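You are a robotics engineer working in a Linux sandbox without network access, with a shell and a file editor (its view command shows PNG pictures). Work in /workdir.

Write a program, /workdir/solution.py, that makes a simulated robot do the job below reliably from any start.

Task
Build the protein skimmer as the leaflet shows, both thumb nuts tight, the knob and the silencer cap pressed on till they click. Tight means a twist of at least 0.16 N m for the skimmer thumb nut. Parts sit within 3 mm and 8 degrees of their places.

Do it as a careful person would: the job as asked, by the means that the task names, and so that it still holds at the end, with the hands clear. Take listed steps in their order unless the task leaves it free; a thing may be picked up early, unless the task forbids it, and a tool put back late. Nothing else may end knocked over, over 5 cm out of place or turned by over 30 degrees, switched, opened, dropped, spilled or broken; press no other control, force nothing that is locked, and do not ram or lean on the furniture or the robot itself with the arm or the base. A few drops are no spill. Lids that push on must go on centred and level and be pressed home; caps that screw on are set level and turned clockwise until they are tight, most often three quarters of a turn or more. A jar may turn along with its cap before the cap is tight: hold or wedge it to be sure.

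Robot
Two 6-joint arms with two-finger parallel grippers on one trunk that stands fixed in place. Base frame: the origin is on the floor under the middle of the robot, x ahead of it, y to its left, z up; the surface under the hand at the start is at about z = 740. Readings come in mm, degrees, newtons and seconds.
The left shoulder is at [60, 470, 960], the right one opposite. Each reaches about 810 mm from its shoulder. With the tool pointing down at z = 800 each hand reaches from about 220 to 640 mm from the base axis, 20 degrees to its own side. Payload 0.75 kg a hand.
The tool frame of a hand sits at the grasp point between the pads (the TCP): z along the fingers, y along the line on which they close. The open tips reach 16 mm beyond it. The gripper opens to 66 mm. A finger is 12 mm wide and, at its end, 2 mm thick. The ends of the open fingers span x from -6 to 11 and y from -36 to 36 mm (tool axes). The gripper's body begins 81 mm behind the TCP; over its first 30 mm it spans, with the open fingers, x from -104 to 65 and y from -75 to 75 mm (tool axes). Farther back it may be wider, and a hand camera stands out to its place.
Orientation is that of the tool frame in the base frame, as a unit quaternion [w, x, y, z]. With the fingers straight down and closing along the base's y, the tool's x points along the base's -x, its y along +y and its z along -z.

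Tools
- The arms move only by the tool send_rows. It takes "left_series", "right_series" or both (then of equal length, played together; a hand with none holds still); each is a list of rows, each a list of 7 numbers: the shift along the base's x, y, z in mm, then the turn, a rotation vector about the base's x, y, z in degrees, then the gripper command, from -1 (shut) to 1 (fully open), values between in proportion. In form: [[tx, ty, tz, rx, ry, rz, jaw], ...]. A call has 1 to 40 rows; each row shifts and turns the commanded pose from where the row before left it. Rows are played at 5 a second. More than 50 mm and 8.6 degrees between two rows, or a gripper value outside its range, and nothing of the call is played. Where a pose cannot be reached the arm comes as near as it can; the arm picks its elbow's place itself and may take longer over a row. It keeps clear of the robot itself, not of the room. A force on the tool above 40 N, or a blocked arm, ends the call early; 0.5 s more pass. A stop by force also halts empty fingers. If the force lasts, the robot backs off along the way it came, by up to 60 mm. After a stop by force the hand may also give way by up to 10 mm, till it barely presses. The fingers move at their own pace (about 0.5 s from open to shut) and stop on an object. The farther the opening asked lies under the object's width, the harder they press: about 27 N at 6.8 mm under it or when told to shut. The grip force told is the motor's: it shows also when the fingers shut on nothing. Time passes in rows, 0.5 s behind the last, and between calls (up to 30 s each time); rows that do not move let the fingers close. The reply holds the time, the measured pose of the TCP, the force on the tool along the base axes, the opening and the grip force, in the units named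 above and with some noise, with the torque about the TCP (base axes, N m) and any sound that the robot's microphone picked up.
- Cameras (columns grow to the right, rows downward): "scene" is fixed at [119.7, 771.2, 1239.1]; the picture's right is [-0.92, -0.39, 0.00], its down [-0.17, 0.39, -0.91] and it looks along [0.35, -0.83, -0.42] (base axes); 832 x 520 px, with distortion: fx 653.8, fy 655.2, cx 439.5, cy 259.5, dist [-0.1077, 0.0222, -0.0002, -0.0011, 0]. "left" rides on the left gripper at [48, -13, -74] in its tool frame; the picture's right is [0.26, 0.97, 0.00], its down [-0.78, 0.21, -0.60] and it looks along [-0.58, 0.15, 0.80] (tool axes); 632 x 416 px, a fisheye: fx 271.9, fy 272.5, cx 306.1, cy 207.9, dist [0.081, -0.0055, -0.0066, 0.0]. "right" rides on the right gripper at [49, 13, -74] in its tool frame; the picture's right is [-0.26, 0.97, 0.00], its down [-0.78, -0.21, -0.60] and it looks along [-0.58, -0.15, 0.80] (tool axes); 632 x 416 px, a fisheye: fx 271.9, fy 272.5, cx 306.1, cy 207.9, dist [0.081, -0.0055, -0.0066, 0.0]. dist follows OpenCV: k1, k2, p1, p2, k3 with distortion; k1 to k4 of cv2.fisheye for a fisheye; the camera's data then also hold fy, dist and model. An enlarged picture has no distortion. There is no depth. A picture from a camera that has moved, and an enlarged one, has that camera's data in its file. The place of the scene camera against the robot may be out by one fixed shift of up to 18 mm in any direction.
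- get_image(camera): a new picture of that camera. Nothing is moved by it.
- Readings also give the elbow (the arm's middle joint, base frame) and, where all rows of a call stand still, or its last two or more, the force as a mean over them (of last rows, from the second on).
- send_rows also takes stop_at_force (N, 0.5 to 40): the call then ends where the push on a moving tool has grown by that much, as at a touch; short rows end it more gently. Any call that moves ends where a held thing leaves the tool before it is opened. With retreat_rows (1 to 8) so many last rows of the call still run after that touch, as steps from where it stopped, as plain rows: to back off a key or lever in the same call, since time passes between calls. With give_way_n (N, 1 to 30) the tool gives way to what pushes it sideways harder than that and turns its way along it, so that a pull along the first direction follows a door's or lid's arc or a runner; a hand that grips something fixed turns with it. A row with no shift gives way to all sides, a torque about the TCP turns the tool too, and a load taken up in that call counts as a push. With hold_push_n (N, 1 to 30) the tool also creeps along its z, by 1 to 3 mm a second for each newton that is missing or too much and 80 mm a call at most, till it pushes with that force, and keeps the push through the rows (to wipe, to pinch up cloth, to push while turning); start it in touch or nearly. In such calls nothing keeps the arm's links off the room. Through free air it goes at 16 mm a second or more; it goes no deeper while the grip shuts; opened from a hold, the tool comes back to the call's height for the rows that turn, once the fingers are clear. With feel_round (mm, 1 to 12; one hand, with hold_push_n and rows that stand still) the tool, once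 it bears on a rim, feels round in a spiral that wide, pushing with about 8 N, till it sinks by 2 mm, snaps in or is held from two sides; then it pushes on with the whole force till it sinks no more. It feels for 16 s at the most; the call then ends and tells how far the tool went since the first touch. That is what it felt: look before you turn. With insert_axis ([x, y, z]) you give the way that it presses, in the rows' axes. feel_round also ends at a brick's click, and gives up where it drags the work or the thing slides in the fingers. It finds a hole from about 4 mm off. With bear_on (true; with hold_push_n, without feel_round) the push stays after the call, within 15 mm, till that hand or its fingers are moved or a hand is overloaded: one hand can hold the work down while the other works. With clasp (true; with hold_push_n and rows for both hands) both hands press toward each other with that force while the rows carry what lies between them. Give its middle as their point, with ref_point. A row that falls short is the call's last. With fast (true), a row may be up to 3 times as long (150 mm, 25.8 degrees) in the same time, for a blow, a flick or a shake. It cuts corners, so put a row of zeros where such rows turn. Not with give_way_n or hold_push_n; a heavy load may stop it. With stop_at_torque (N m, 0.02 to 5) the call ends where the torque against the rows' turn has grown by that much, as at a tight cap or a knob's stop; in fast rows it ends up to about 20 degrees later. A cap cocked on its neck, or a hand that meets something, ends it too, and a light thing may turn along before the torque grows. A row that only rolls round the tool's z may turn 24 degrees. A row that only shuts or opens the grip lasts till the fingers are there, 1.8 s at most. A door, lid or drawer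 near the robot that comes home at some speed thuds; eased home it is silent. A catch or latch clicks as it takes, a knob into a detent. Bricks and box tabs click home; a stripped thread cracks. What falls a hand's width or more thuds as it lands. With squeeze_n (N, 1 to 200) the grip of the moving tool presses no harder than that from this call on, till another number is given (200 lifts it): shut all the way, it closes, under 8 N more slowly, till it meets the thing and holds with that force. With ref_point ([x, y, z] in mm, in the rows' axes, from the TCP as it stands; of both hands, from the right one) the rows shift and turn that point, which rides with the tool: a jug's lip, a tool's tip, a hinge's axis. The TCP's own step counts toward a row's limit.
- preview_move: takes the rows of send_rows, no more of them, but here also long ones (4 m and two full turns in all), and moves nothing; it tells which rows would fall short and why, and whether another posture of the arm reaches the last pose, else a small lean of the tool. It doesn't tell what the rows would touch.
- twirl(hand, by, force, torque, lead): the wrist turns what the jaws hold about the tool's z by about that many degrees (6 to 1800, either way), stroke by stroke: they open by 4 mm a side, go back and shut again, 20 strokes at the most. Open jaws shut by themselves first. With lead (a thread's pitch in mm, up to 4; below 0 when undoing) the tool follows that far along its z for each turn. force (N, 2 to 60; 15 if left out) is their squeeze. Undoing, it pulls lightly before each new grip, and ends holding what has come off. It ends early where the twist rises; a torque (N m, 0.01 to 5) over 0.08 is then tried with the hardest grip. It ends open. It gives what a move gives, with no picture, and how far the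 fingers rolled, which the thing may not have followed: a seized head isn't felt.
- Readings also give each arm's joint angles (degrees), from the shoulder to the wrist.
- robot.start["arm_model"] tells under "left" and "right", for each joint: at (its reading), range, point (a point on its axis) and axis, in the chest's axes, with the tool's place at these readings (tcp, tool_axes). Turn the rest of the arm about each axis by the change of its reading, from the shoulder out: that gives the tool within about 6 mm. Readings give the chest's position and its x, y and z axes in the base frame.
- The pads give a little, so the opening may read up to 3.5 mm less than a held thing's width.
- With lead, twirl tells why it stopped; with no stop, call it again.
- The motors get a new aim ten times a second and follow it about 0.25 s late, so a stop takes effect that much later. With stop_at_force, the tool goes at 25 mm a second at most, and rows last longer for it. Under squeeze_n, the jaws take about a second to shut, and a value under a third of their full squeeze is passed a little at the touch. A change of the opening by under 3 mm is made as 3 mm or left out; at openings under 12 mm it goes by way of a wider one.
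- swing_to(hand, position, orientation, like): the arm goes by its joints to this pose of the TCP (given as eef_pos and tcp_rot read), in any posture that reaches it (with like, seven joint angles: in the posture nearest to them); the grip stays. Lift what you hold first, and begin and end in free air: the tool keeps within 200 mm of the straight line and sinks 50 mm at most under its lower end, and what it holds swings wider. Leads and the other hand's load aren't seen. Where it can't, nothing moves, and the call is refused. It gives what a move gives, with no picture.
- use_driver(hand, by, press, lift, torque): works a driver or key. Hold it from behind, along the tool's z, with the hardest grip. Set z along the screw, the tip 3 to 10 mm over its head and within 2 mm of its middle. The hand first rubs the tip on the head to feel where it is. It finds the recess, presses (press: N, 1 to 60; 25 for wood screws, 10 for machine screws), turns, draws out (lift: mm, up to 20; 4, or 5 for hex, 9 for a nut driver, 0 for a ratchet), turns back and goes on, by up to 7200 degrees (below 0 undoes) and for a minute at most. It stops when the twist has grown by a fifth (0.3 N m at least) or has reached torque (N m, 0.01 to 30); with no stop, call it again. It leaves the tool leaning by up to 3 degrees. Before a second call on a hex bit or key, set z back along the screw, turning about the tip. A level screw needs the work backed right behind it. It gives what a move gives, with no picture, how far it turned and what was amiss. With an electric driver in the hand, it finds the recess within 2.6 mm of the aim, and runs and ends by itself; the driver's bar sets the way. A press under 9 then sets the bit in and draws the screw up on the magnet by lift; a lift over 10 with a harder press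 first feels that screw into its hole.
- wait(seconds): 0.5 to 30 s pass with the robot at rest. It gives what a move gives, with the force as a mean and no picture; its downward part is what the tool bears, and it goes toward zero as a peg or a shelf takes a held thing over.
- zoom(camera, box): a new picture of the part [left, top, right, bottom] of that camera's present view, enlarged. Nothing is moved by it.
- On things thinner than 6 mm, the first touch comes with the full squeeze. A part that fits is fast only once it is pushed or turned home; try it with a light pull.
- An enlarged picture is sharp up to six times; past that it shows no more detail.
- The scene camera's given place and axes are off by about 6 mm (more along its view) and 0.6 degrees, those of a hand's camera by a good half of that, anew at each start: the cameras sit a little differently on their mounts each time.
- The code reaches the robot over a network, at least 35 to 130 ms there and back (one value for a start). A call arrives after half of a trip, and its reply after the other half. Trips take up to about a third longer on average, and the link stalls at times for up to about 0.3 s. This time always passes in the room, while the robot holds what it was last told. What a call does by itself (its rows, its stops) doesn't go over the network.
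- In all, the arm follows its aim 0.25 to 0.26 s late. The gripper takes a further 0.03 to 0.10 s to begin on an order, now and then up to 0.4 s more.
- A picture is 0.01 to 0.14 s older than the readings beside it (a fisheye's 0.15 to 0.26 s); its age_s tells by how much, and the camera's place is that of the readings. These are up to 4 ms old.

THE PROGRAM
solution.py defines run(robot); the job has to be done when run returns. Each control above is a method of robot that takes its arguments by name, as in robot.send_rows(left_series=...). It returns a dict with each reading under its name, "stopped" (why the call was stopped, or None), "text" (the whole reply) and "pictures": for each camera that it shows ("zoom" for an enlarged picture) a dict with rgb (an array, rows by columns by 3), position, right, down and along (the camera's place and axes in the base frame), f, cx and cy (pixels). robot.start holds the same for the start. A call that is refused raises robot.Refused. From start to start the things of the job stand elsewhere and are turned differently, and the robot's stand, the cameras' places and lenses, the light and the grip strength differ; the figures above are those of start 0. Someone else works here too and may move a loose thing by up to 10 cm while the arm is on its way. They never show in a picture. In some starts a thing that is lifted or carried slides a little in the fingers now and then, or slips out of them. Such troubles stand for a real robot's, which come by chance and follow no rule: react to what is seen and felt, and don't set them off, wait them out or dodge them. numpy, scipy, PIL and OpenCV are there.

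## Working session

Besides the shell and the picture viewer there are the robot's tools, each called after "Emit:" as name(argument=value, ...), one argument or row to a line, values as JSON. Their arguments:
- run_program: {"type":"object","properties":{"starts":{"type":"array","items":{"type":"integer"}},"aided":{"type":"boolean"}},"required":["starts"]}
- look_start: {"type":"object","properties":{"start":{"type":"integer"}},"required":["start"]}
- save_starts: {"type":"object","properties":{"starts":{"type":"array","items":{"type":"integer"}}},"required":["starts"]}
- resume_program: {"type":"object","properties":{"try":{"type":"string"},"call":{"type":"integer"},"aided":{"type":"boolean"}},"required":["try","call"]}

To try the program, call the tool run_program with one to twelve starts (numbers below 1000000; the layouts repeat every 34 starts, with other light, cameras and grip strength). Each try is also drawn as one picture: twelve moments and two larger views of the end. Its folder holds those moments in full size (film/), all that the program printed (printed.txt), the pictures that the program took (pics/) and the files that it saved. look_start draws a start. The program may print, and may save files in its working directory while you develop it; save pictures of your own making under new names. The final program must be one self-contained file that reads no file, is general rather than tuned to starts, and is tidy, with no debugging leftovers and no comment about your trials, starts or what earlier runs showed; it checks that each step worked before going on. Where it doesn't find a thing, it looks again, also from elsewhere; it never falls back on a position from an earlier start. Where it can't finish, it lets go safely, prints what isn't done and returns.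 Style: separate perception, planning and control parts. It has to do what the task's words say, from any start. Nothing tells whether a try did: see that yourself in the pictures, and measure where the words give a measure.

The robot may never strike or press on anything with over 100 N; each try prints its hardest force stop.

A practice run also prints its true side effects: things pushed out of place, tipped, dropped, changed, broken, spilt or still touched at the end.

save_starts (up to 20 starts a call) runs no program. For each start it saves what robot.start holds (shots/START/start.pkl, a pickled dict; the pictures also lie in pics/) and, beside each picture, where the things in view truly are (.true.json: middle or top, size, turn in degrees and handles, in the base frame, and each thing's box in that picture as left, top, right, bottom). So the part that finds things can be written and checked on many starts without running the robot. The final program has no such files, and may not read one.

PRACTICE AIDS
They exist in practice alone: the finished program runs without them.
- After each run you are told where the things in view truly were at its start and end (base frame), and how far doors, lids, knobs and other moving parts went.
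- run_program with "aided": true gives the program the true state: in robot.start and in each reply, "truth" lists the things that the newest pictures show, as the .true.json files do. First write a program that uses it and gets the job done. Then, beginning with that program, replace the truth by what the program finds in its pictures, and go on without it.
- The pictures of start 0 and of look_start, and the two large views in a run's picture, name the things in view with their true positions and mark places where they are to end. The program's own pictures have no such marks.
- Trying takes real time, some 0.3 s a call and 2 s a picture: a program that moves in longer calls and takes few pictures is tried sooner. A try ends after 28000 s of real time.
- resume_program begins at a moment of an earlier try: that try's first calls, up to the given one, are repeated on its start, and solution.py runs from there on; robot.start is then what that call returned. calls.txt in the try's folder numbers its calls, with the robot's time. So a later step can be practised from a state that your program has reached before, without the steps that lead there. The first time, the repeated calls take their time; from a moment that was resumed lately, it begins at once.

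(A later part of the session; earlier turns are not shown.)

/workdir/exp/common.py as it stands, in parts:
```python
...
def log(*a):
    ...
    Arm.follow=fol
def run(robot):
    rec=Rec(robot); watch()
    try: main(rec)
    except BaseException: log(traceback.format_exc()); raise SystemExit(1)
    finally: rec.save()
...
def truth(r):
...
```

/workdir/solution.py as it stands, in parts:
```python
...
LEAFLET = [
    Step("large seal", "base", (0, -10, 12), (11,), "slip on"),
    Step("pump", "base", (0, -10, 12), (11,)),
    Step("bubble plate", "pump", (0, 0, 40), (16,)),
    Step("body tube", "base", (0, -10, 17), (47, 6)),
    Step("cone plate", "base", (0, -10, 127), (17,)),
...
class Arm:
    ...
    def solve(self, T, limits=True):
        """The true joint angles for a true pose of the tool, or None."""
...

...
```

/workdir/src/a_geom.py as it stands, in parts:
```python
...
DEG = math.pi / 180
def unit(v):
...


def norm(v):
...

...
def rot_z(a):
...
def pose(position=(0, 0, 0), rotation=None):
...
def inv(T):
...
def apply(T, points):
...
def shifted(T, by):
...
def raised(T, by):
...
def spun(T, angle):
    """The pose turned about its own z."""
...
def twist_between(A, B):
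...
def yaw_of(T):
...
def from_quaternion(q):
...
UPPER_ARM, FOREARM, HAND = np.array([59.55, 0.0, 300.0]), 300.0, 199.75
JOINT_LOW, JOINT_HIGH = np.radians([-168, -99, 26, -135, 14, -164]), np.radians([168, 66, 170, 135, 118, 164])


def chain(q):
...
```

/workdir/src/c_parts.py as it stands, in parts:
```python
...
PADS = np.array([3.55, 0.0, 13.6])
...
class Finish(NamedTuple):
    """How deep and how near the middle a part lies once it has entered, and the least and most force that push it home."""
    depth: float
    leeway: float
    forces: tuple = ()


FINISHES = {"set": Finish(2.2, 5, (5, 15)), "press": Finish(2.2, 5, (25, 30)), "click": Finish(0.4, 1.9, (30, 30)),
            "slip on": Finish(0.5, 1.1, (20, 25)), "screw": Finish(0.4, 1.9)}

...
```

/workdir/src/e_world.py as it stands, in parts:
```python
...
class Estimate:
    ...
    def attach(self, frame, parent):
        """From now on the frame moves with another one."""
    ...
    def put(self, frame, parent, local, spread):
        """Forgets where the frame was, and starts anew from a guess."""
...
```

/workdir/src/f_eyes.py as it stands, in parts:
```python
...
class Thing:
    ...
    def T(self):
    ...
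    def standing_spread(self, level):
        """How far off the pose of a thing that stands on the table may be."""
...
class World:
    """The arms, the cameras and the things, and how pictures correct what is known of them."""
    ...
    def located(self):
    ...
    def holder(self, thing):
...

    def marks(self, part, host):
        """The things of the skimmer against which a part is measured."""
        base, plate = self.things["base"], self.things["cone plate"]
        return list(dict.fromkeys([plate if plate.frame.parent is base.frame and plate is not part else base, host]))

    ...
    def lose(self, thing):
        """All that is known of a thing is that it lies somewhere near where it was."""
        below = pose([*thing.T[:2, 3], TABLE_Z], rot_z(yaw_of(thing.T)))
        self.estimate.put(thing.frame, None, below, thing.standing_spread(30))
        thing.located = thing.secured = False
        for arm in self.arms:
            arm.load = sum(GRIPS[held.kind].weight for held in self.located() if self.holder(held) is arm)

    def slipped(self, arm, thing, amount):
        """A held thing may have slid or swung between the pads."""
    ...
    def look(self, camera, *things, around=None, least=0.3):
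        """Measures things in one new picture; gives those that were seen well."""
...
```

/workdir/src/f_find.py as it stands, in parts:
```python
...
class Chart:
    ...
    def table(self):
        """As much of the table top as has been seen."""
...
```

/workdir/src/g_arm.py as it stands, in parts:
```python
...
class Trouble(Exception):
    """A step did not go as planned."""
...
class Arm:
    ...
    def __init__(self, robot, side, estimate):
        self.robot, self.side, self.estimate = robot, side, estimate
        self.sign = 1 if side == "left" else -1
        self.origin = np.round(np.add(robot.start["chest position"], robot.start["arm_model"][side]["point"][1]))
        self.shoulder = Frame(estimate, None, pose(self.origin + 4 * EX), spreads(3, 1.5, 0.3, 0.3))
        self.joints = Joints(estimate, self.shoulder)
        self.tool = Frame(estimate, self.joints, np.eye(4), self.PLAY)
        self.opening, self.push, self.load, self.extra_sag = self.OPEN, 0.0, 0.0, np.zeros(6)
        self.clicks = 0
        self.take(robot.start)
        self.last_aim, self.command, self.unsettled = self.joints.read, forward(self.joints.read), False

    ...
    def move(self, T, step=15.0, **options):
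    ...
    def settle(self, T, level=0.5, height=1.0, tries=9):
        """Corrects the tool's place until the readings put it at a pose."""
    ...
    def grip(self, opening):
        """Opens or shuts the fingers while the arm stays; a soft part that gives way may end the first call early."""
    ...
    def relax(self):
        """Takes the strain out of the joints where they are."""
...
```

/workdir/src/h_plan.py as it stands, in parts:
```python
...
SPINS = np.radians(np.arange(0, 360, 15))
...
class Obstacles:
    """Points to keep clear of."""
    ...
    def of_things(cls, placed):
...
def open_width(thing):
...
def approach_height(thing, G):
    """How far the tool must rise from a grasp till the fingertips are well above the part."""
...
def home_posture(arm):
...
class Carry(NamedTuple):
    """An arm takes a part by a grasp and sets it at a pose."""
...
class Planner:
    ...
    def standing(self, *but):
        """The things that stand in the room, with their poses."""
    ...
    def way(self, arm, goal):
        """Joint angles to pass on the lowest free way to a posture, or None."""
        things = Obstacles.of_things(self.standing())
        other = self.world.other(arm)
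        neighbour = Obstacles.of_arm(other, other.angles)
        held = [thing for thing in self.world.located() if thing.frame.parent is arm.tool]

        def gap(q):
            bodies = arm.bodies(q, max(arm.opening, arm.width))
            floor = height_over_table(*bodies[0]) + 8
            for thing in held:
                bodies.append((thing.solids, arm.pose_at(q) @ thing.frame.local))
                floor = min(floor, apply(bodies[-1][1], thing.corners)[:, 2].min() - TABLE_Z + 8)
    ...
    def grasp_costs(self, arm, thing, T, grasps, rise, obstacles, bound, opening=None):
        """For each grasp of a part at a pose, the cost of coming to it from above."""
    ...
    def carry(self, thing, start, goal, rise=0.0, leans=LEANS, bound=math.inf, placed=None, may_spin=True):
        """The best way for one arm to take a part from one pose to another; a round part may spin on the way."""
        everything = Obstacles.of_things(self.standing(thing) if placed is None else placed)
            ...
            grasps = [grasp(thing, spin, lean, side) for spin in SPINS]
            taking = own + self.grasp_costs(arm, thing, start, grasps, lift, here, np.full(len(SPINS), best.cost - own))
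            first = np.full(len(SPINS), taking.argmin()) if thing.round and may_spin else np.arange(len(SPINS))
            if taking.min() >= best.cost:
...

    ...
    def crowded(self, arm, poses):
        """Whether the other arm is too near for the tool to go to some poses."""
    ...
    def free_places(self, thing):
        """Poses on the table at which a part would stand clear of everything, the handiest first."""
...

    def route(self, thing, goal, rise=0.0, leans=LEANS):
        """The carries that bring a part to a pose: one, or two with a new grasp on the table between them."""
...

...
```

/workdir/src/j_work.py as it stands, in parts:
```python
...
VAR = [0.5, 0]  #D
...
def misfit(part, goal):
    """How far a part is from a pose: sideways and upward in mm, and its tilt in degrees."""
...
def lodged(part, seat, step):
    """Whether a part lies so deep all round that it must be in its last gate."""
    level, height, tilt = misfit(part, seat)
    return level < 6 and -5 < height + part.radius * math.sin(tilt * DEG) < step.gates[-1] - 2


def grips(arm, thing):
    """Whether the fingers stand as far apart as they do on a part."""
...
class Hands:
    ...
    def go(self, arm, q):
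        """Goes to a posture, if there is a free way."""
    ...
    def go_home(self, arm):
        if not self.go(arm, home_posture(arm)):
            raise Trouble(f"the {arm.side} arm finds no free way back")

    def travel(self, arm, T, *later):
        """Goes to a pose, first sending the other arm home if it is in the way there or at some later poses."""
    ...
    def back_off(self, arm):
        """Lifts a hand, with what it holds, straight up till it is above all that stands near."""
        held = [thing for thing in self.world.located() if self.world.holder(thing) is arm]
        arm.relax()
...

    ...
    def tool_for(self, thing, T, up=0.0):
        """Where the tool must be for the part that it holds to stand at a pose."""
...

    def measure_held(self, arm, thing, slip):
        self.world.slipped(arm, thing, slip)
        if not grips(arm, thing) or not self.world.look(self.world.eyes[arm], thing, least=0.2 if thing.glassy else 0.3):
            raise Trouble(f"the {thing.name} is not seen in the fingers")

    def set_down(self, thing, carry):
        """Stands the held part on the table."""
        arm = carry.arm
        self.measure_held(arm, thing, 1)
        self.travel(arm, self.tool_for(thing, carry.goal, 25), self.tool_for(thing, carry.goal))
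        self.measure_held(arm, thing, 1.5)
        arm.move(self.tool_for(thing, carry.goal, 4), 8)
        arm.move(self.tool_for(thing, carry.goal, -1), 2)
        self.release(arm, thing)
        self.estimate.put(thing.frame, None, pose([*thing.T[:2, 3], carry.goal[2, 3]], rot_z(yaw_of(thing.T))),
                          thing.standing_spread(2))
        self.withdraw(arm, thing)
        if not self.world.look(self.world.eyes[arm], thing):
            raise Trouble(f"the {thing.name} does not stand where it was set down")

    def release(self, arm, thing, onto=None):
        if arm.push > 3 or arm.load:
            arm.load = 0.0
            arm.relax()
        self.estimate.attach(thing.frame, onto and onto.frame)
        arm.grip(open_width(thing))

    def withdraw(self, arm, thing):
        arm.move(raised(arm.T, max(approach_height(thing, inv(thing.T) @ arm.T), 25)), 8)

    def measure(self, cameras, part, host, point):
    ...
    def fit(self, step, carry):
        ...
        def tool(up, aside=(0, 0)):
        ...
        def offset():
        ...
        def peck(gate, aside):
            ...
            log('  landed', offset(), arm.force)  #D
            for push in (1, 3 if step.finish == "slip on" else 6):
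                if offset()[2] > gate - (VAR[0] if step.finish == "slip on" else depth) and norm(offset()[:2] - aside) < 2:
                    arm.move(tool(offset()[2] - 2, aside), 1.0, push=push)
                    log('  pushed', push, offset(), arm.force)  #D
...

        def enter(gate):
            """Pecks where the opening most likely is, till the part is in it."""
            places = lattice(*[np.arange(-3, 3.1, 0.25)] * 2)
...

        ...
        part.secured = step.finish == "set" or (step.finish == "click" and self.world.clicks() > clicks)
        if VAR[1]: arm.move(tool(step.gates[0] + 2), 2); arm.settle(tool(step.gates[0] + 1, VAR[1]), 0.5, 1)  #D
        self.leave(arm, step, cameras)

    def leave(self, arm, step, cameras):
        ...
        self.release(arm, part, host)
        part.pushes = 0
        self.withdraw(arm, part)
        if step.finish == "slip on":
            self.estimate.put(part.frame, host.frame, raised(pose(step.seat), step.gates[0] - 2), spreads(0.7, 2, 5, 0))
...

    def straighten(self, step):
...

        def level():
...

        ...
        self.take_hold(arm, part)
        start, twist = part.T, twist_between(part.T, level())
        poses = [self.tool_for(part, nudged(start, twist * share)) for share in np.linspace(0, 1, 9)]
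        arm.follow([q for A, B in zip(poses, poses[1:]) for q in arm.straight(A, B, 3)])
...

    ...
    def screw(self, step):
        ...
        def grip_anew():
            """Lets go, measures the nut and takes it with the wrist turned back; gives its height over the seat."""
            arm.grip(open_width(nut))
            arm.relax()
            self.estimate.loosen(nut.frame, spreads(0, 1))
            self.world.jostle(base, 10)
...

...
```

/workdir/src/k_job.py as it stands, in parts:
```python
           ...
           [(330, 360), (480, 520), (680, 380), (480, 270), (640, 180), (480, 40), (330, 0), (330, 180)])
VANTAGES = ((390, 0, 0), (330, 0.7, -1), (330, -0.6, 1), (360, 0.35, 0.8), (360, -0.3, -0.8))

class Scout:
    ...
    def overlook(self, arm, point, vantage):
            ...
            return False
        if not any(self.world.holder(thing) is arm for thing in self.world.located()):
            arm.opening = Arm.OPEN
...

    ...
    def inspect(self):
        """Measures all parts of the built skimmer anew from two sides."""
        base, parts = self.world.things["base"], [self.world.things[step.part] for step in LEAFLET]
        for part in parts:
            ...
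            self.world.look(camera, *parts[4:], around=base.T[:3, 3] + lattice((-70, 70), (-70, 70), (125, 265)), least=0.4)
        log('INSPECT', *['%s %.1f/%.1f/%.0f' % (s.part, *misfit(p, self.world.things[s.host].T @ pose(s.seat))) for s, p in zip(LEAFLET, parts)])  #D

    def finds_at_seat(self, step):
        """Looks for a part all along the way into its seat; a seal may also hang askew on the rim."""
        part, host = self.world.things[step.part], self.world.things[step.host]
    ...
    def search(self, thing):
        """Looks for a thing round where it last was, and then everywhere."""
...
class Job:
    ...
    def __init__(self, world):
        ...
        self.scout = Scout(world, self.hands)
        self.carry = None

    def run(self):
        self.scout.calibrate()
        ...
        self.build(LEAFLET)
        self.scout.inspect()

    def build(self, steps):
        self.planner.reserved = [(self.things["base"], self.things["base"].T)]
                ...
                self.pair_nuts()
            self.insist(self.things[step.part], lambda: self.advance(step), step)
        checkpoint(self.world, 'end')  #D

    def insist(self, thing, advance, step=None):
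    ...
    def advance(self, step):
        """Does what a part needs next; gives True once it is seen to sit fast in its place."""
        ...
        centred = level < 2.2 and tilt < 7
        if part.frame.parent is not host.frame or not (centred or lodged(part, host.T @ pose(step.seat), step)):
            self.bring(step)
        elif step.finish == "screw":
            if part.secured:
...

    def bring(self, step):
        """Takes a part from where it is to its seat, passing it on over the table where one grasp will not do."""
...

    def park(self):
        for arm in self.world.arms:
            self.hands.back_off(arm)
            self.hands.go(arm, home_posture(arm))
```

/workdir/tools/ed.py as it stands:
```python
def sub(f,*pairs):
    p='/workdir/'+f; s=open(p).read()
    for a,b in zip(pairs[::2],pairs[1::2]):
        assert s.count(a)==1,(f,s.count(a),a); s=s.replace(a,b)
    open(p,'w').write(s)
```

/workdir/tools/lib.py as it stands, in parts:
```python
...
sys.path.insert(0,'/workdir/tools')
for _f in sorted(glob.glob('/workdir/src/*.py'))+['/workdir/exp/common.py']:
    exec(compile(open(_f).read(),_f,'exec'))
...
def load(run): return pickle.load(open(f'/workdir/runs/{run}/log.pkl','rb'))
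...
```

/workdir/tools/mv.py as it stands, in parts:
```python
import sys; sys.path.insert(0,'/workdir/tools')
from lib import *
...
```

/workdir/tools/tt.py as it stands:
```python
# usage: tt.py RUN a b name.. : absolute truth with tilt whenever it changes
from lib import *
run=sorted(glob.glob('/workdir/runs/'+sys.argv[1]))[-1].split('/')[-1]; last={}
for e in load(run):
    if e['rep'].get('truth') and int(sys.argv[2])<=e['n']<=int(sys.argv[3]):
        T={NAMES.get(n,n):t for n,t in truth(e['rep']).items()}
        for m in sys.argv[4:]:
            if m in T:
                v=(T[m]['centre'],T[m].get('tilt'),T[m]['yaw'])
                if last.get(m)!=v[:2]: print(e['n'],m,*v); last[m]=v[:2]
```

```bash
cd /workdir; python3 - <<'EOF'
import sys; sys.path.insert(0,'/workdir/tools')
import pickle
s=pickle.load(open('/workdir/shots/0/start.pkl','rb')); print(s['arm_model']['left']['range'], s['arm_model']['right']['range'])
from ed import sub
sub('src/j_work.py',
'''        if not self.go(arm, home_posture(arm)):
            raise Trouble(f"the {arm.side} arm finds no free way back")
''','''        """Sends an arm home, after the other one if that bars its way."""
        other = self.world.other(arm)
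        if not (self.go(arm, home_posture(arm)) or self.go(other, home_posture(other)) and self.go(arm, home_posture(arm))):
            raise Trouble(f"the {arm.side} arm finds no free way back")
''',
'''        """Stands the held part on the table."""
        arm = carry.arm
        self.measure_held(arm, thing, 1)
        self.travel(arm, self.tool_for(thing, carry.goal, 25), self.tool_for(thing, carry.goal))
        self.measure_held(arm, thing, 1.5)
''','''        """Stands the held part on the table; if the base has swung in the fingers, the table lays it flat again."""
        arm, check = carry.arm, self.feel_held if thing.kind == "base" else self.measure_held
        check(arm, thing, 1)
        self.travel(arm, self.tool_for(thing, carry.goal, 25), self.tool_for(thing, carry.goal))
        check(arm, thing, 1.5)
''',
'''    def measure_held(self, arm, thing, slip):
        self.world.slipped(arm, thing, slip)
        if not grips(arm, thing) or not self.world.look(self.world.eyes[arm], thing, least=0.2 if thing.glassy else 0.3):
''','''    def feel_held(self, arm, thing, slip):
        self.world.slipped(arm, thing, slip)
        if not grips(arm, thing):
            raise Trouble(f"the {thing.name} has left the fingers")

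    def measure_held(self, arm, thing, slip):
        self.feel_held(arm, thing, slip)
        if not self.world.look(self.world.eyes[arm], thing, least=0.2 if thing.glassy else 0.3):
''',
'''        self.release(arm, thing)
        self.estimate.put(thing.frame, None, pose([*thing.T[:2, 3], carry.goal[2, 3]], rot_z(yaw_of(thing.T))),
                          thing.standing_spread(2))
        self.withdraw(arm, thing)
''','''        self.release(arm, thing)
        self.estimate.put(thing.frame, None, pose([*thing.T[:2, 3], carry.goal[2, 3]], rot_z(yaw_of(thing.T))),
                          thing.standing_spread(3))
''',
'''    def release(self, arm, thing, onto=None):
        if arm.push > 3 or arm.load:
            arm.load = 0.0
            arm.relax()
        self.estimate.attach(thing.frame, onto and onto.frame)
        arm.grip(open_width(thing))

    def withdraw(self, arm, thing):
        arm.move(raised(arm.T, max(approach_height(thing, inv(thing.T) @ arm.T), 25)), 8)
''','''    def release(self, arm, thing, onto=None):
        """Opens the fingers, and rises straight over where they held a part."""
        if arm.push > 3 or arm.load:
            arm.load = 0.0
            arm.relax()
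        self.estimate.attach(thing.frame, onto and onto.frame)
        clear = raised(arm.T, max(approach_height(thing, inv(thing.T) @ arm.T), 25))
        arm.grip(open_width(thing))
        arm.move(clear, 8)
''',
'''        part.pushes = 0
        self.withdraw(arm, part)
''','''        part.pushes = 0
''',
'''        arm.grip(open_width(nut))
        self.withdraw(arm, nut)
''','''        self.release(arm, nut, base)
''',
'''height + part.radius * math.sin(tilt * DEG) < step.gates[-1] - 2''','''height + part.radius * math.sin(tilt * DEG) < step.gates[-1] - FINISHES[step.finish].hold''',
'''            for push in (1, 3 if step.finish == "slip on" else 6):
                if offset()[2] > gate - (VAR[0] if step.finish == "slip on" else depth) and norm(offset()[:2] - aside) < 2:
''','''            for push in (1, 3 if step.finish == "slip on" else 6):
                if (offset()[2] > gate - depth or step.finish == "slip on") and norm(offset()[:2] - aside) < 2:
''',
'''                enter(gate)
            if step.finish == "screw":''','''                if VAR[1]: break  #D
                enter(gate)
            if step.finish == "screw":''',
'''arm.settle(tool(step.gates[0] + 1, VAR[1]), 0.5, 1)  #D''','''arm.settle(tool(step.gates[0] + 1, VAR[1]), 0.5, 1); VAR[1] = 0  #D''',
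'''        start, twist = part.T, twist_between(part.T, level())
''','''        pulled = shifted(level(), 1.5 * unit((apply(arm.T, PADS) - part.T[:3, 3]) * [1, 1, 0]))
        start, twist = part.T, twist_between(part.T, pulled)
''')
sub('src/h_plan.py',
'''            taking = own + self.grasp_costs(arm, thing, start, grasps, lift, here, np.full(len(SPINS), best.cost - own))
''','''            heights = np.array([apply(start @ G, PADS)[2] for G in grasps])
            own += heights.max() - heights
            taking = own + self.grasp_costs(arm, thing, start, grasps, lift, here, best.cost - own)
''')
sub('src/c_parts.py',
'''    """How deep and how near the middle a part lies once it has entered, and the least and most force that push it home."""
    depth: float
    leeway: float
    forces: tuple = ()
''','''    """How deep and how near the middle a part lies once it has entered, the least and most force that push it home,
    and the depth from which it stays by itself."""
    depth: float
    leeway: float
    forces: tuple = ()
    hold: float = 2.0
''','"slip on": Finish(0.5, 1.1, (20, 25))','"slip on": Finish(0.8, 1.5, (20, 25), 0.3)')
EOF
grep -n "limits" src/*.py
```

```text
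[[-175.0, 175.0], [-104.0, 70.0], [0.0, 0.0], [2.0, 178.0], [-175.0, 175.0], [-105.0, 126.0], [-175.0, 175.0]] [[-175.0, 175.0], [-104.0, 70.0], [0.0, 0.0], [2.0, 178.0], [-175.0, 175.0], [-105.0, 126.0], [-175.0, 175.0]]
src/a_geom.py:148:def inverse(T, limits=True):
src/a_geom.py:162:    if limits and (np.any(q < JOINT_LOW) or np.any(q > JOINT_HIGH)):
src/g_arm.py:71:    def solve(self, T, limits=True):
src/g_arm.py:73:        return inverse(inv(self.shoulder.T) @ T @ inv(self.tool.local), limits)
src/g_arm.py:146:        path = [self.solve(nudged(start, twist * (k + 1) / count), limits=False) for k in range(count)]
src/g_arm.py:164:            error = np.clip(self.angles - self.solve(T, limits=False), -DEG, DEG)
src/h_plan.py:206:        postures = [arm.solve(T, limits=False) for T in poses]
src/h_plan.py:316:        higher = inverse(pose(wrist + T[:3, 2] * HAND, T[:3, :3]), limits=False)
src/j_work.py:39:    path = [arm.solve(spun(axis, -a) @ inv(axis) @ arm.T, limits=False) for a in angles]
src/j_work.py:64:        q = arm.solve(T, limits=False)
src/j_work.py:73:        postures = [q for q in (arm.angles, *(arm.solve(T, limits=False) for T in poses)) if q is not None]
src/j_work.py:369:            arm.swing(arm.solve(first_grasp(arm), limits=False))
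```

```bash
cd /workdir; tail -22 runs/034_start14/dbg.txt | grep -v "   fit" | cut -c1-220; awk -F' ' '$1>=329 && $1<=380' runs/034_start19/dbg.txt | cut -c1-150 | head -30; python3 tools/tt.py 034_start19 329 380 'large seal'; grep -h "TEXT" runs/034_start*/dbg.txt | sed 's/^[0-9]* [0-9]*|//; s/[0-9.]\+/N/g' | cut -c1-150 | sort | uniq -c | sort -rn | head -20
```

```text
681 800| FITTED neck tube [ 0.78 -0.3   0.33] tilt 0.3 True
681 800| CHECKPOINT end
681 800| pick small seal left lean 10 cost 4.4
690 814|   at [ 0.13  0.11  0.16  0.11 -0.08 -0.16]
691 815|   width 4.0
696 825|    TEXT send_rows heard: thud, thud / stopped in row 15 (left hand): the held thing left the tool; the commanded pose is now the measured one
697 826| TROUBLE stopped in row 15 (left hand): the held thing left the tool; the commanded pose is now the measured one
707 836|   guess small seal 0.00/0.20 [ 412.5 -633.   740. ] 0
707 836|   guess small seal 0.00/0.19 [ 591. -147.  740.] 0
707 836|   guess small seal 0.00/0.19 [ 591.94 -142.28  745.69] 0
707 836|   guess small seal 0.00/0.19 [ 590.24 -140.08  752.  ] 1
710 841|   guess small seal 0.00/0.20 [ 412.5 -633.   740. ] 0
713 848|   guess small seal 0.00/0.21 [ 310.5 -589.5  740. ] 0
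713 848|   guess small seal 0.00/0.20 [ 412.5 -633.   740. ] 0
810 953| GAVE UP not found: small seal
329 376|    fit right base q0.68 n450 [ 0.1 -0.3 -0.   0.   0.   0. ]
329 376|    fit right large seal q0.68 n450 [ 0.3 -0.5 -0.6 -0.   0.   0. ]
329 376| FITTED large seal [0.57 1.2  9.06] tilt 0.7 False
329 376| TRIAL 4 large seal [1.33 9.06 0.73] large seal@329 [327.0, -2.0, 764.0] tilt 1 | base@329 [336.0, -1.0, 812.0] tilt 0
329 376| pick large seal left lean 0 cost 3.9
333 386|    fit left large seal q0.71 n450 [-0.2 -0.6 -0.2 -0.1  0.1  0. ]
340 392|   at [ 0.82  0.43  0.21  0.03 -0.04  0.13]
341 393|   width 2.9
344 396|    fit left large seal q0.77 n450 [-0.8 -0.7 -3.4  6.6 -1.9 -0.3]
348 403|    fit right base q0.16 n450 [-0.3  2.8  2.3  0.3  0.1  1.1]
349 403|    fit right large seal q0.67 n450 [ 0.4  0.4 -2.2  3.1 -1.5 -0.9]
350 403|    fit left base q0.45 n450 [-2.6  2.3  1.  -0.   0.1  0.8]
350 403|    fit left large seal q0.80 n450 [-0.1  0.1  0.1  0.1  0.  -0.1]
350 403|   measured [-1.86  0.1  16.61] tilt 4.1 F [  6.  -10.7  -9.3]
353 406|   in fit: the left hand met something
353 406| TROUBLE the left hand met something
360 414|    fit left base q0.10 n339 [-73.7 -72.3   0.2  -0.    0.   43.8]
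363 419|    fit left base q0.06 n339 [ 59.3 -43.4   0.5  -0.    0.    9.4]
366 427|    fit left base q0.09 n201 [-79.3  38.5   0.1   0.   -0.   -9.6]
367 430|    TEXT send_rows heard: thud / stopped in row 8 (left hand): the held thing left the tool; the commanded pose is now the measured one
371 434|    fit left base q0.06 n450 [34.7 56.  -0.2  0.2 -0.  13.5]
375 442|    fit right base q0.23 n422 [-32.2 103.4  -0.    0.   -0.   20.4]
379 449|   guess base 0.31/0.55 [288.07  64.35 740.  ] 21
379 449|   guess base 0.56/0.55 [288.19  64.37 740.  ] -159
379 449|   guess base 0.21/0.49 [314.75  74.32 740.  ] 20
379 449|   guess base 0.20/0.49 [311.75  73.28 740.  ] -159
379 449| TRIAL bad large seal [ 13.74 259.77   6.03] large seal@379 [325.0, 194.0, 755.0] tilt 26 | base@379 [285.0, 63.0, 812.0] tilt 0
379 449| TROUBLE the large seal is not seen in the fingers
329 large seal [327.0, -2.0, 764.0] 1 -43.0
341 large seal [326.0, -3.0, 764.0] 1 -43.0
342 large seal [325.0, 1.0, 777.0] 8 -42.0
345 large seal [324.0, 2.0, 770.0] 4 -43.0
346 large seal [324.0, 2.0, 771.0] 4 -43.0
351 large seal [322.0, 4.0, 765.0] 2 -42.0
352 large seal [323.0, 4.0, 764.0] 2 -42.0
355 large seal [320.0, 8.0, 794.0] 4 -43.0
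356 large seal [321.0, 7.0, 794.0] 4 -43.0
357 large seal [321.0, 7.0, 795.0] 4 -43.0
358 large seal [269.0, 67.0, 1006.0] 9 -58.0
359 large seal [269.0, 67.0, 1007.0] 9 -58.0
361 large seal [279.0, 17.0, 951.0] 16 31.0
364 large seal [316.0, 93.0, 944.0] 26 -141.0
365 large seal [316.0, 92.0, 944.0] 26 -141.0
367 large seal [325.0, 194.0, 755.0] 26 -116.0
      4     TEXT swing_to the right wrist leant on something, up to N N
      4     TEXT send_rows right hand out of reach, approached as far as the arm can: row N (row N: the arm would meet the robot's body; short by N mm and N d
      3     TEXT send_rows heard: thud
      2     TEXT send_rows right hand out of reach, approached as far as the arm can: row N (row N: joint N at its end (N is at the shoulder); short by N mm a
      1     TEXT wait heard: thud, thud, thud, thud
      1     TEXT send_rows stopped in row N (right hand): the held thing left the tool; the commanded pose is now the measured one
      1     TEXT send_rows stopped in row N (left hand): the held thing left the tool; the commanded pose is now the measured one
      1     TEXT send_rows heard: thud, thud, thud, thud
      1     TEXT send_rows heard: thud, thud / stopped in row N (left hand): the held thing left the tool; the commanded pose is now the measured one
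      1     TEXT send_rows heard: thud / stopped in row N (left hand): the held thing left the tool; the commanded pose is now the measured one
```

```bash
cd /workdir; grep "held thing left\|thud" runs/02[5-9]*/dbg.txt runs/03[0-3]*/dbg.txt | grep TEXT | cut -c1-170; python3 tools/mv.py 034_start14 left 690 698 | cut -c1-70; python3 - <<'EOF'
import glob,re
# slides: own-camera fits of a held part with a large change
for f in sorted(glob.glob('/workdir/runs/0[23][148]_*/dbg.txt')):
    cur=None;n=0
    for l in open(f):
        m=re.search(r'\| pick (.*) (left|right) lean',l)
        if m: cur=m.groups(); held=False; n=0
        elif 'width' in l: held=True
        elif 'landed' in l or 'TROUBLE' in l or 'CHECKPOINT' in l: cur=None
        elif cur and held and 'fit %s %s q'%(cur[1],cur[0]) in l:
            n+=1; v=[float(x) for x in re.search(r'\[(.*)\]',l).group(1).split()]
            if max(map(abs,v[:3]))>3.5 or max(map(abs,v[3:]))>3.5: print(f.split('/')[-2],n,l.strip()[:100])
EOF
```

```text
runs/027_start1/dbg.txt:213 293|    TEXT send_rows stopped in row 4 (left hand): the held thing left the tool; the commanded pose is now the measured one
runs/028_start4/dbg.txt:96 140|    TEXT send_rows stopped in row 1 (left hand): the held thing left the tool; the commanded pose is now the measured one
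runs/028_start4/dbg.txt:113 160|    TEXT send_rows stopped in row 1 (left hand): the held thing left the tool; the commanded pose is now the measured one
runs/028_start6/dbg.txt:1044 1502|    TEXT send_rows stopped in row 1 (right hand): the held thing left the tool; the commanded pose is now the measured one
runs/028_start6/dbg.txt:1065 1530|    TEXT send_rows stopped in row 1 (right hand): the held thing left the tool; the commanded pose is now the measured one
runs/028_start7/dbg.txt:137 199|    TEXT send_rows stopped in row 5 (left hand): the held thing left the tool; the commanded pose is now the measured one
runs/028_start8/dbg.txt:995 1443|    TEXT send_rows stopped in row 1 (right hand): the held thing left the tool; the commanded pose is now the measured one
runs/031_start11/dbg.txt:880 1360|    TEXT send_rows stopped in row 1 (right hand): the held thing left the tool; the commanded pose is now the measured one
runs/031_start11/dbg.txt:1115 1647|    TEXT wait heard: thud
runs/031_start12/dbg.txt:92 144|    TEXT send_rows stopped in row 1 (right hand): the held thing left the tool; the commanded pose is now the measured one
runs/031_start14/dbg.txt:359 445|    TEXT send_rows stopped in row 5 (left hand): the held thing left the tool; the commanded pose is now the measured one
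runs/031_start15/dbg.txt:91 137|    TEXT send_rows stopped in row 1 (right hand): the held thing left the tool; the commanded pose is now the measured one
runs/031_start15/dbg.txt:964 1424|    TEXT send_rows stopped in row 1 (right hand): the held thing left the tool; the commanded pose is now the measured one
runs/031_start16/dbg.txt:940 1361|    TEXT send_rows stopped in row 1 (right hand): the held thing left the tool; the commanded pose is now the measured one
runs/031_start4/dbg.txt:91 138|    TEXT send_rows stopped in row 1 (left hand): the held thing left the tool; the commanded pose is now the measured one
runs/031_start4/dbg.txt:989 1432|    TEXT send_rows stopped in row 1 (left hand): the held thing left the tool; the commanded pose is now the measured one
runs/031_start7/dbg.txt:909 1348|    TEXT send_rows stopped in row 1 (right hand): the held thing left the tool; the commanded pose is now the measured one
runs/031_start9/dbg.txt:883 1360|    TEXT send_rows stopped in row 1 (right hand): the held thing left the tool; the commanded pose is now the measured one
690 send 1 [346.5 204.8 775.5] F [ 1. -1.  2.] w 16.1 miss [0.2 0.2 0.
691 send   [346.9 204.8 775.3] F [ 2. -3.  1.] w 4.0 q [ 37.9  29.2 10
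692 send 4 [347.4 206.5 799.5] F [-1.  0. -5.] w 4.0 miss [ 0.2  1.4 -
693 wait   [347.6 206.4 799.8] F [ 1.  1. -5.] w 4.0 q [ 37.9  25.7 10
695 send 15 [348.2 205.7 800.8] F [ 0.  0. -4.] w 4.0 q [ 37.9  25.6 1
696 send   [382.8  67.3 992.9] F [-4.  4. -1.] w 0.0 q [ 48.5  31.8  5
697 swin   [382.8  67.3 992.9] F [ 2. -2.  1.] w 0.0 q [ 48.5  31.8  5
698 send 2 [382.8  67.3 993. ] F [ 3. -3.  1.] w 0.0 miss [-0.   0.   
028_start10 2 901 1311|    fit right outlet pipe q0.66 n450 [-1.   0.7  0.5  0.7  0.2  7.1]
028_start10 1 1073 1508|    fit right foam q0.44 n450 [ 0.3 -1.3 -0.1 -6.7 -2.4 -0.3]
028_start4 2 202 282|    fit left foam q0.02 n404 [ 4.3 -4.6 -0.6 -3.6 -4.7  1.8]
028_start7 2 97 146|    fit left bubble plate q0.82 n450 [ 0.3  0.4 -2.   3.6 -2.1  0. ]
028_start8 1 156 218|    fit left base q0.60 n450 [  4.8   0.1  -2.6   0.4 -12.6   0.1]
028_start8 2 159 222|    fit left base q0.71 n450 [ 2.3 -0.4 -0.9 -0.4 -5.5  0.7]
028_start8 1 1016 1467|    fit right foam q0.48 n450 [ 7.  -0.8 -5.7 -2.6 -8.6 -0.5]
031_start12 1 97 149|    fit right foam q0.40 n450 [-4.7  0.8 -0.5 -1.4  5.7 -0. ]
031_start15 1 96 141|    fit right foam q0.40 n450 [-5.1  0.7  0.3 -1.7  5.7  0.5]
031_start15 3 105 152|    fit right foam q0.87 n450 [ 0.9 -3.7 -0.1  0.1  0.  -0.1]
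031_start15 1 969 1428|    fit right foam q0.40 n450 [-2.5  3.8 -0.   1.7  2.5  0.1]
031_start15 1 1178 1666|    fit left small seal q0.85 n450 [ 1.2 -0.6  1.3 -0.1  5.1 -0.4]
031_start4 1 142 199|    fit left base q0.55 n450 [  5.2   0.3  -2.5   0.5 -12.   -0.5]
031_start4 2 145 205|    fit left base q0.66 n450 [  6.    0.1  -2.5   0.  -16.3  -0.7]
031_start9 1 1029 1539|    fit left small seal q0.81 n450 [ 0.8  0.7  1.3  3.8  1.9 -0. ]
034_start12 1 100 149|    fit right foam q0.41 n450 [-3.9  0.5  0.5 -1.8  5.4  0.3]
034_start14 1 258 331|    fit right large seal q0.74 n450 [ 0.9  0.4 -2.3 -3.6 -5.9 -0.1]
034_start18 1 840 903|    fit left small seal q0.84 n450 [-1.4  1.2  0.2 -0.3  4.2  0.7]
034_start19 1 344 396|    fit left large seal q0.77 n450 [-0.8 -0.7 -3.4  6.6 -1.9 -0.3]
034_start2 1 232 293|    fit right large seal q0.82 n450 [ 0.1  0.  -1.5 -3.7 -0.2  0. ]
034_start6 1 819 932|    fit right small seal q0.85 n450 [-0.4  0.4  0.2 -3.7  2.   0.8]
```

```bash
cd /workdir; python3 - <<'EOF'
import sys; sys.path.insert(0,'/workdir/tools')
from lib import *
import re
for f in sorted(glob.glob('/workdir/runs/0[23][148]_*/dbg.txt')):
    run=f.split('/')[-2]; L=open(f).read().split('\n')
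    k=[i for i,l in enumerate(L) if 'pick base' in l]
    if not k: continue
    w=[l for l in L[k[0]:] if 'width' in l]
    if not w: continue
    n=int(w[0].split()[0]); log_=load(run); yaw=None; tilt=0
    for e in log_[:n+9]:
        if e['rep'].get('truth'):
            T=truth(e['rep'])
            if 'skimmer base' in T:
                if e['n']<=n: yaw=T['skimmer base']['yaw']
                else: tilt=max(tilt,T['skimmer base'].get('tilt',0))
    side=L[k[0]].split()[4]; r=log_[n]['rep']; R=rot_z(-yaw*DEG)@from_quaternion(r[side+'_tcp_rot'])
    print(run,L[k[0]].split('base')[1],'close',R[:2,1].round(2),'z',R[:2,2].round(2),'grip',r[side+'_gripper_force'],'tilt',tilt)
EOF
```

```text
028_start1  left lean 35 cost 3.5 close [1.   0.06] z [ 0.01 -0.56] grip 32.8 tilt 1
028_start10  right lean 28 cost 1.5 close [-1.    0.01] z [-0.03  0.47] grip 29.0 tilt 1
028_start6  right lean 28 cost 2.0 close [-1.   -0.05] z [0.01 0.48] grip 33.4 tilt 1
028_start7  left lean 28 cost 1.5 close [-1.    0.03] z [0.03 0.48] grip 33.2 tilt 1
028_start8  left lean 35 cost 2.4 close [0.99 0.08] z [-0.04 -0.58] grip 33.4 tilt 12
028_start9  right lean 28 cost 1.6 close [ 1.   -0.05] z [ 0.03 -0.54] grip 25.1 tilt 1
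031_start11  right lean 28 cost 1.7 close [ 1.   -0.04] z [-0.05 -0.47] grip 33.0 tilt 1
031_start12  right lean 35 cost 2.4 close [-1.    0.08] z [0.02 0.58] grip 27.3 tilt 1
031_start13  left lean 28 cost 1.5 close [-1.   -0.07] z [0.01 0.44] grip 32.6 tilt 1
031_start14  left lean 28 cost 1.7 close [1.   0.03] z [ 0.07 -0.47] grip 33.4 tilt 1
031_start15  right lean 28 cost 1.7 close [-1.    0.07] z [-0.01  0.43] grip 33.2 tilt 1
031_start16  left lean 28 cost 1.5 close [-1.   -0.05] z [0.02 0.5 ] grip 32.5 tilt 1
031_start2  left lean 28 cost 2.1 close [-0.99 -0.15] z [-0.06  0.51] grip 32.9 tilt 1
031_start3  right lean 28 cost 1.5 close [ 1.   -0.05] z [-0.02 -0.5 ] grip 24.0 tilt 1
031_start4  left lean 46 cost 4.1 close [ 1.   -0.05] z [-0.01 -0.75] grip 31.0 tilt 17
031_start5  left lean 28 cost 1.7 close [-1.    0.02] z [-0.01  0.46] grip 32.8 tilt 1
031_start7  left lean 28 cost 1.5 close [-1.    0.03] z [0.02 0.48] grip 33.3 tilt 1
031_start9  right lean 28 cost 1.6 close [ 1.   -0.06] z [ 0.03 -0.54] grip 25.0 tilt 1
034_start0  right lean 28 cost 1.7 close [-1.    0.04] z [0.01 0.5 ] grip 27.2 tilt 1
034_start1  left lean 35 cost 3.9 close [1.   0.06] z [ 0.01 -0.56] grip 32.9 tilt 2
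034_start10  right lean 28 cost 1.5 close [-1.    0.01] z [-0.02  0.47] grip 28.9 tilt 1
034_start11  right lean 28 cost 1.7 close [ 1.   -0.03] z [-0.05 -0.47] grip 32.9 tilt 1
034_start12  right lean 35 cost 2.3 close [-1.    0.07] z [0.01 0.57] grip 27.0 tilt 18
034_start14  left lean 28 cost 1.7 close [1.   0.04] z [ 0.07 -0.47] grip 33.7 tilt 2
034_start17  right lean 28 cost 1.7 close [-1.    0.02] z [0.04 0.47] grip 29.7 tilt 1
034_start18  left lean 28 cost 1.5 close [-1.   -0.04] z [-0.04  0.46] grip 32.8 tilt 1
034_start19  left lean 28 cost 1.5 close [-1.    0.02] z [0.  0.5] grip 25.7 tilt 1
034_start2  left lean 28 cost 2.1 close [-0.99 -0.13] z [-0.05  0.51] grip 33.5 tilt 1
034_start6  right lean 28 cost 2.1 close [-1.   -0.06] z [0.   0.48] grip 32.9 tilt 2
034_start8  left lean 35 cost 2.3 close [0.99 0.06] z [-0.05 -0.59] grip 32.8 tilt 2
```

```bash
cd /workdir && python3 - <<'EOF'
import sys; sys.path.insert(0,'/workdir/tools')
from ed import sub
sub('src/j_work.py',
'''        q = arm.solve(T, limits=False)
        if self.planner.crowded(''','''        q = arm.solve(T, limits=False)
        if q is None or np.any(np.abs(q) > JOINT_ENDS):
            raise Trouble(f"the {arm.side} arm cannot reach there")
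        if self.planner.crowded(''',
'''    def set_down(self, thing, carry):
''','''    def set_down(self, thing, carry, by_feel=False):
''','self.feel_held if thing.kind == "base" else','self.feel_held if by_feel or thing.kind == "base" else')
sub('src/a_geom.py','''np.radians([168, 66, 170, 135, 118, 164])
''','''np.radians([168, 66, 170, 135, 118, 164])
JOINT_ENDS = np.radians([174, 69.5, 177, 172, 125, 174])
''')
sub('src/h_plan.py','''    def route(self,''','''    def unload(self, thing):
        """A carry of a held part, as it is held, to a free place."""
        arm, G = self.world.holder(thing), inv(thing.frame.local)
        obstacles, grasps = Obstacles.of_things(self.standing()), [pose(rotation=rot_z(spin)) @ G for spin in SPINS]
        for place in self.free_places(thing):
            costs = self.grasp_costs(arm, thing, place, grasps, 25, obstacles, np.full(len(SPINS), 8))
            if costs.min() < 8:
                return Carry(costs.min(), arm, G, spun(place, SPINS[costs.argmin()]))
        return Carry()

    def route(self,''')
sub('src/k_job.py',
'''        self.carry = None

''','''        self.carry, self.left = None, list(LEAFLET)

''',
'''        self.scout.inspect()

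''','''        self.left = self.scout.inspect()

''',
'''lambda: self.advance(step), step)
''','''lambda: self.advance(step), step)
            self.left.remove(step)
''',
'''        """Measures all parts of the built skimmer anew from two sides."""
''','''        """Measures all parts of the built skimmer anew from two sides; gives the steps whose parts are out of place."""
''',
'''for s, p in zip(LEAFLET, parts)])  #D
''','''for s, p in zip(LEAFLET, parts)])  #D
        return [step for step, part in zip(LEAFLET, parts)
                if np.any(misfit(part, self.world.things[step.host].T @ pose(step.seat)) > TOLERANCES)]
''',
'''VANTAGES = (''','''TOLERANCES = np.array([3, 3, 8])
VANTAGES = (''',
'''        if part.frame.parent is not host.frame or not (centred or lodged(part, host.T @ pose(step.seat), step)):
            self.bring(step)
''','''        if part.frame.parent is not host.frame:
            self.bring(step)
        elif not (centred or lodged(part, host.T @ pose(step.seat), step)):
            caught = step.finish == "slip on" and level < 6 and height < step.gates[0] - 0.5
            (self.hands.straighten if caught else self.bring)(step)
''',
'''    def park(self):
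        for arm in self.world.arms:
            self.hands.back_off(arm)
            self.hands.go(arm, home_posture(arm))
''','''    def put_away(self, arm):
        """Stands whatever a hand still holds on the table."""
        for thing in self.world.held_by(arm):
            carry = self.planner.unload(thing)
            if carry.arm is None:
                raise Trouble(f"there is no free place for the {thing.name}")
            self.hands.set_down(thing, carry, by_feel=True)

    def park(self):
        """Leaves both hands empty and clear of the work, as far as that can be done."""
        for action, arm in itertools.product((self.hands.back_off, self.put_away, self.hands.go_home), self.world.arms):
            try:
                action(arm)
            except (Trouble, arm.robot.Refused) as trouble:
                print(trouble)


def run(robot):
    job = Job(World(robot))
    try:
        job.run()
    except (Trouble, robot.Refused) as trouble:
        print(f"Giving up: {trouble}")
    job.park()
    print(f"Not done: {', '.join(step.part for step in job.left)}" if job.left else "The skimmer is built.")
''')
sub('src/f_eyes.py','''    def marks(self,''','''    def held_by(self, arm):
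        return [thing for thing in self.located() if self.holder(thing) is arm]

    def marks(self,''','for held in self.located() if self.holder(held) is arm)','for held in self.held_by(arm))')
sub('src/k_job.py','if not any(self.world.holder(thing) is arm for thing in self.world.located()):','if not self.world.held_by(arm):')
sub('src/j_work.py','held = [thing for thing in self.world.located() if self.world.holder(thing) is arm]','held = self.world.held_by(arm)')
sub('src/h_plan.py','held = [thing for thing in self.world.located() if thing.frame.parent is arm.tool]','held = self.world.held_by(arm)')
s=open('exp/common.py').read()
if 'real_run' not in s: open('exp/common.py','w').write(s.replace('def run(robot):','real_run=run\ndef run(robot):'))
EOF
cat > exp/full.py <<'EOF'
def main(r):
    import builtins
    def say(*a,**k):
        builtins.print(*a,**k)
        if 'file' not in k and str(a[0]).startswith(('Giving','Not done','The skimmer is')): log('GAVE UP' if str(a[0])[0]!='T' else 'ALL DONE',*a)
    globals()['print']=say
    real_run(r)
EOF
cat > exp/bad.py <<'EOF'
_fit=Hands.fit; _bad={'small seal','large seal'}
def fit_bad(h,step,carry):
    r=carry.arm.robot; rng=np.random.default_rng(int(r.start['left_eef_pos'][0]*10)+len(_bad))
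    if step.part in _bad:
        _bad.discard(step.part); a=rng.uniform(0,6.28); d=rng.uniform(1.8,2.8)
        if rng.uniform()<0.5: VAR[1]=(d*math.cos(a),d*math.sin(a)); log('BAD',step.part)
    try: _fit(h,step,carry)
    finally: VAR[1]=0
Hands.fit=fit_bad
EOF
sh tools/mk.sh exp/bad.py exp/full.py && python3 -m pyflakes solution.py 2>/dev/null | head; python3 -c "
import ast;ast.parse(open('solution.py').read())"; cat tools/dry.py | head -40; grep -n "withdraw" src/*.py; head -12 tools/lib.py
```

```text
from lib import *
from layouts import layout
class Fake:
    def __init__(s,k): s.start=pickle.load(open(f'/workdir/shots/{k}/start.pkl','rb'))
def lean_of(G): return round(math.degrees(math.atan2(-G[2,0],-G[2,2])))
def go(k):
    r=Fake(k); w=World(r); cheat(w,dict(truth=list(layout(k).values()))); P=Planner(w); S=w.things; t0=time.time()
    def tele(a,q): a.joints.read=q; a.joints.correct()
    for a in w.arms: tele(a,home_posture(a))
    for n,p in(('knob',(450,-300)),('silencer cap',(450,300))):
        if not S[n].located: S[n].frame.local=pose([*p,740]); S[n].frame.local=next(P.free_places(S[n])); S[n].located=True
    W=P.work_place(); out=[]
    if W is None: print(k,'NO PLACE'); return
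    P.reserved=[(S['base'],W)]; near=P.in_the_way(W)
    print(k,'place',W[:2,3],round(yaw_of(W)/DEG),'from',S['base'].T[:2,3],round(yaw_of(S['base'].T)/DEG),[t.name for t in near],'%.0fs'%(time.time()-t0))
    def do(t,c,rise):
        a=c.arm; T=t.T@c.grasp; s=''
        q=a.solve(raised(T,approach_height(t,t.T,T)))
        if P.way(a,q) is None: s+='!W1'; print(t.name,a.angles/DEG,q/DEG,a.T[:3,3],a.pose_at(q)[:3,3],w.other(a).T[:3,3])
        tele(a,a.solve(T)); w.estimate.attach(t.frame,a.tool); tele(a,a.solve(raised(T,GRIPS[t.kind].lift)));a.opening=a.width=GRIPS[t.kind].width
        T=c.goal@c.grasp
        if P.way(a,a.solve(raised(T,rise))) is None: s+='!W2'
        tele(a,a.solve(T)); w.estimate.attach(t.frame,None); tele(a,a.solve(raised(T,approach_height(t,t.T,T))))
        out.append('%s:%s%d/%.1f%s'%(t.name.replace('silencer ','')[:4],a.side[0].upper(),lean_of(c.grasp),c.cost,s))
    for t in near:
        c=P.aside(t); do(t,c,25); tele(c.arm,home_posture(c.arm))
    if not np.allclose(W,S['base'].T):
        c=P.carry(S['base'],S['base'].T,W); do(S['base'],c,25)
    out.append('|')
    for st in LEAFLET:
        t=S[st.part]; goal=S[st.host].T@pose(st.seat); rise=st.gates[0]+14
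        if st.finish=='slip on': seat=goal; goal=raised(goal,st.gates[0]-2); rise=16
        cs=P.route(t,goal,rise,[0] if st.finish=='screw' else LEANS)
        if not cs: out.append(t.name+' FAIL'); t.frame.local=goal; continue
        if len(cs)>1: tele(w.other(cs[0].arm),home_posture(w.other(cs[0].arm))); do(t,cs[0],25); out.append('>'); cs=[P.carry(t,t.T,goal,rise,[0] if st.finish=='screw' else LEANS)]
        c=cs[0]; a=c.arm; o=w.other(a); T=c.goal@c.grasp; qs=[a.solve(T),a.solve(raised(T,rise)),a.solve(t.T@c.grasp)]
        v=P.viewpoints(o,goal[:3,3]+EZ*(rise-14),qs,hidden_by=[])
        if v:
            if P.way(o,v[0]) is None: out.append('!WV')
            tele(o,v[0])
import sys,glob,os
sys.path.insert(0,'/workdir/tools')
for _f in sorted(glob.glob('/workdir/src/*.py'))+['/workdir/exp/common.py']:
    exec(compile(open(_f).read(),_f,'exec'))
from plot import panel,grid
def load(run): return pickle.load(open(f'/workdir/runs/{run}/log.pkl','rb'))
def rgb(d): return dict(d,rgb=cv2.imdecode(d['rgb'],1)) if d['rgb'].ndim<3 else d
def sheet(ims,cols,size=None,out='/tmp/m.png'):
    w=size or max(i.shape[1] for i in ims)
    ims=[cv2.resize(i,(w,int(i.shape[0]*w/i.shape[1])),interpolation=cv2.INTER_AREA) for i in ims]
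    h=max(i.shape[0] for i in ims)
    grid([np.pad(i,((0,h-i.shape[0]),(0,0),(0,0))) for i in ims],cols,out)
```

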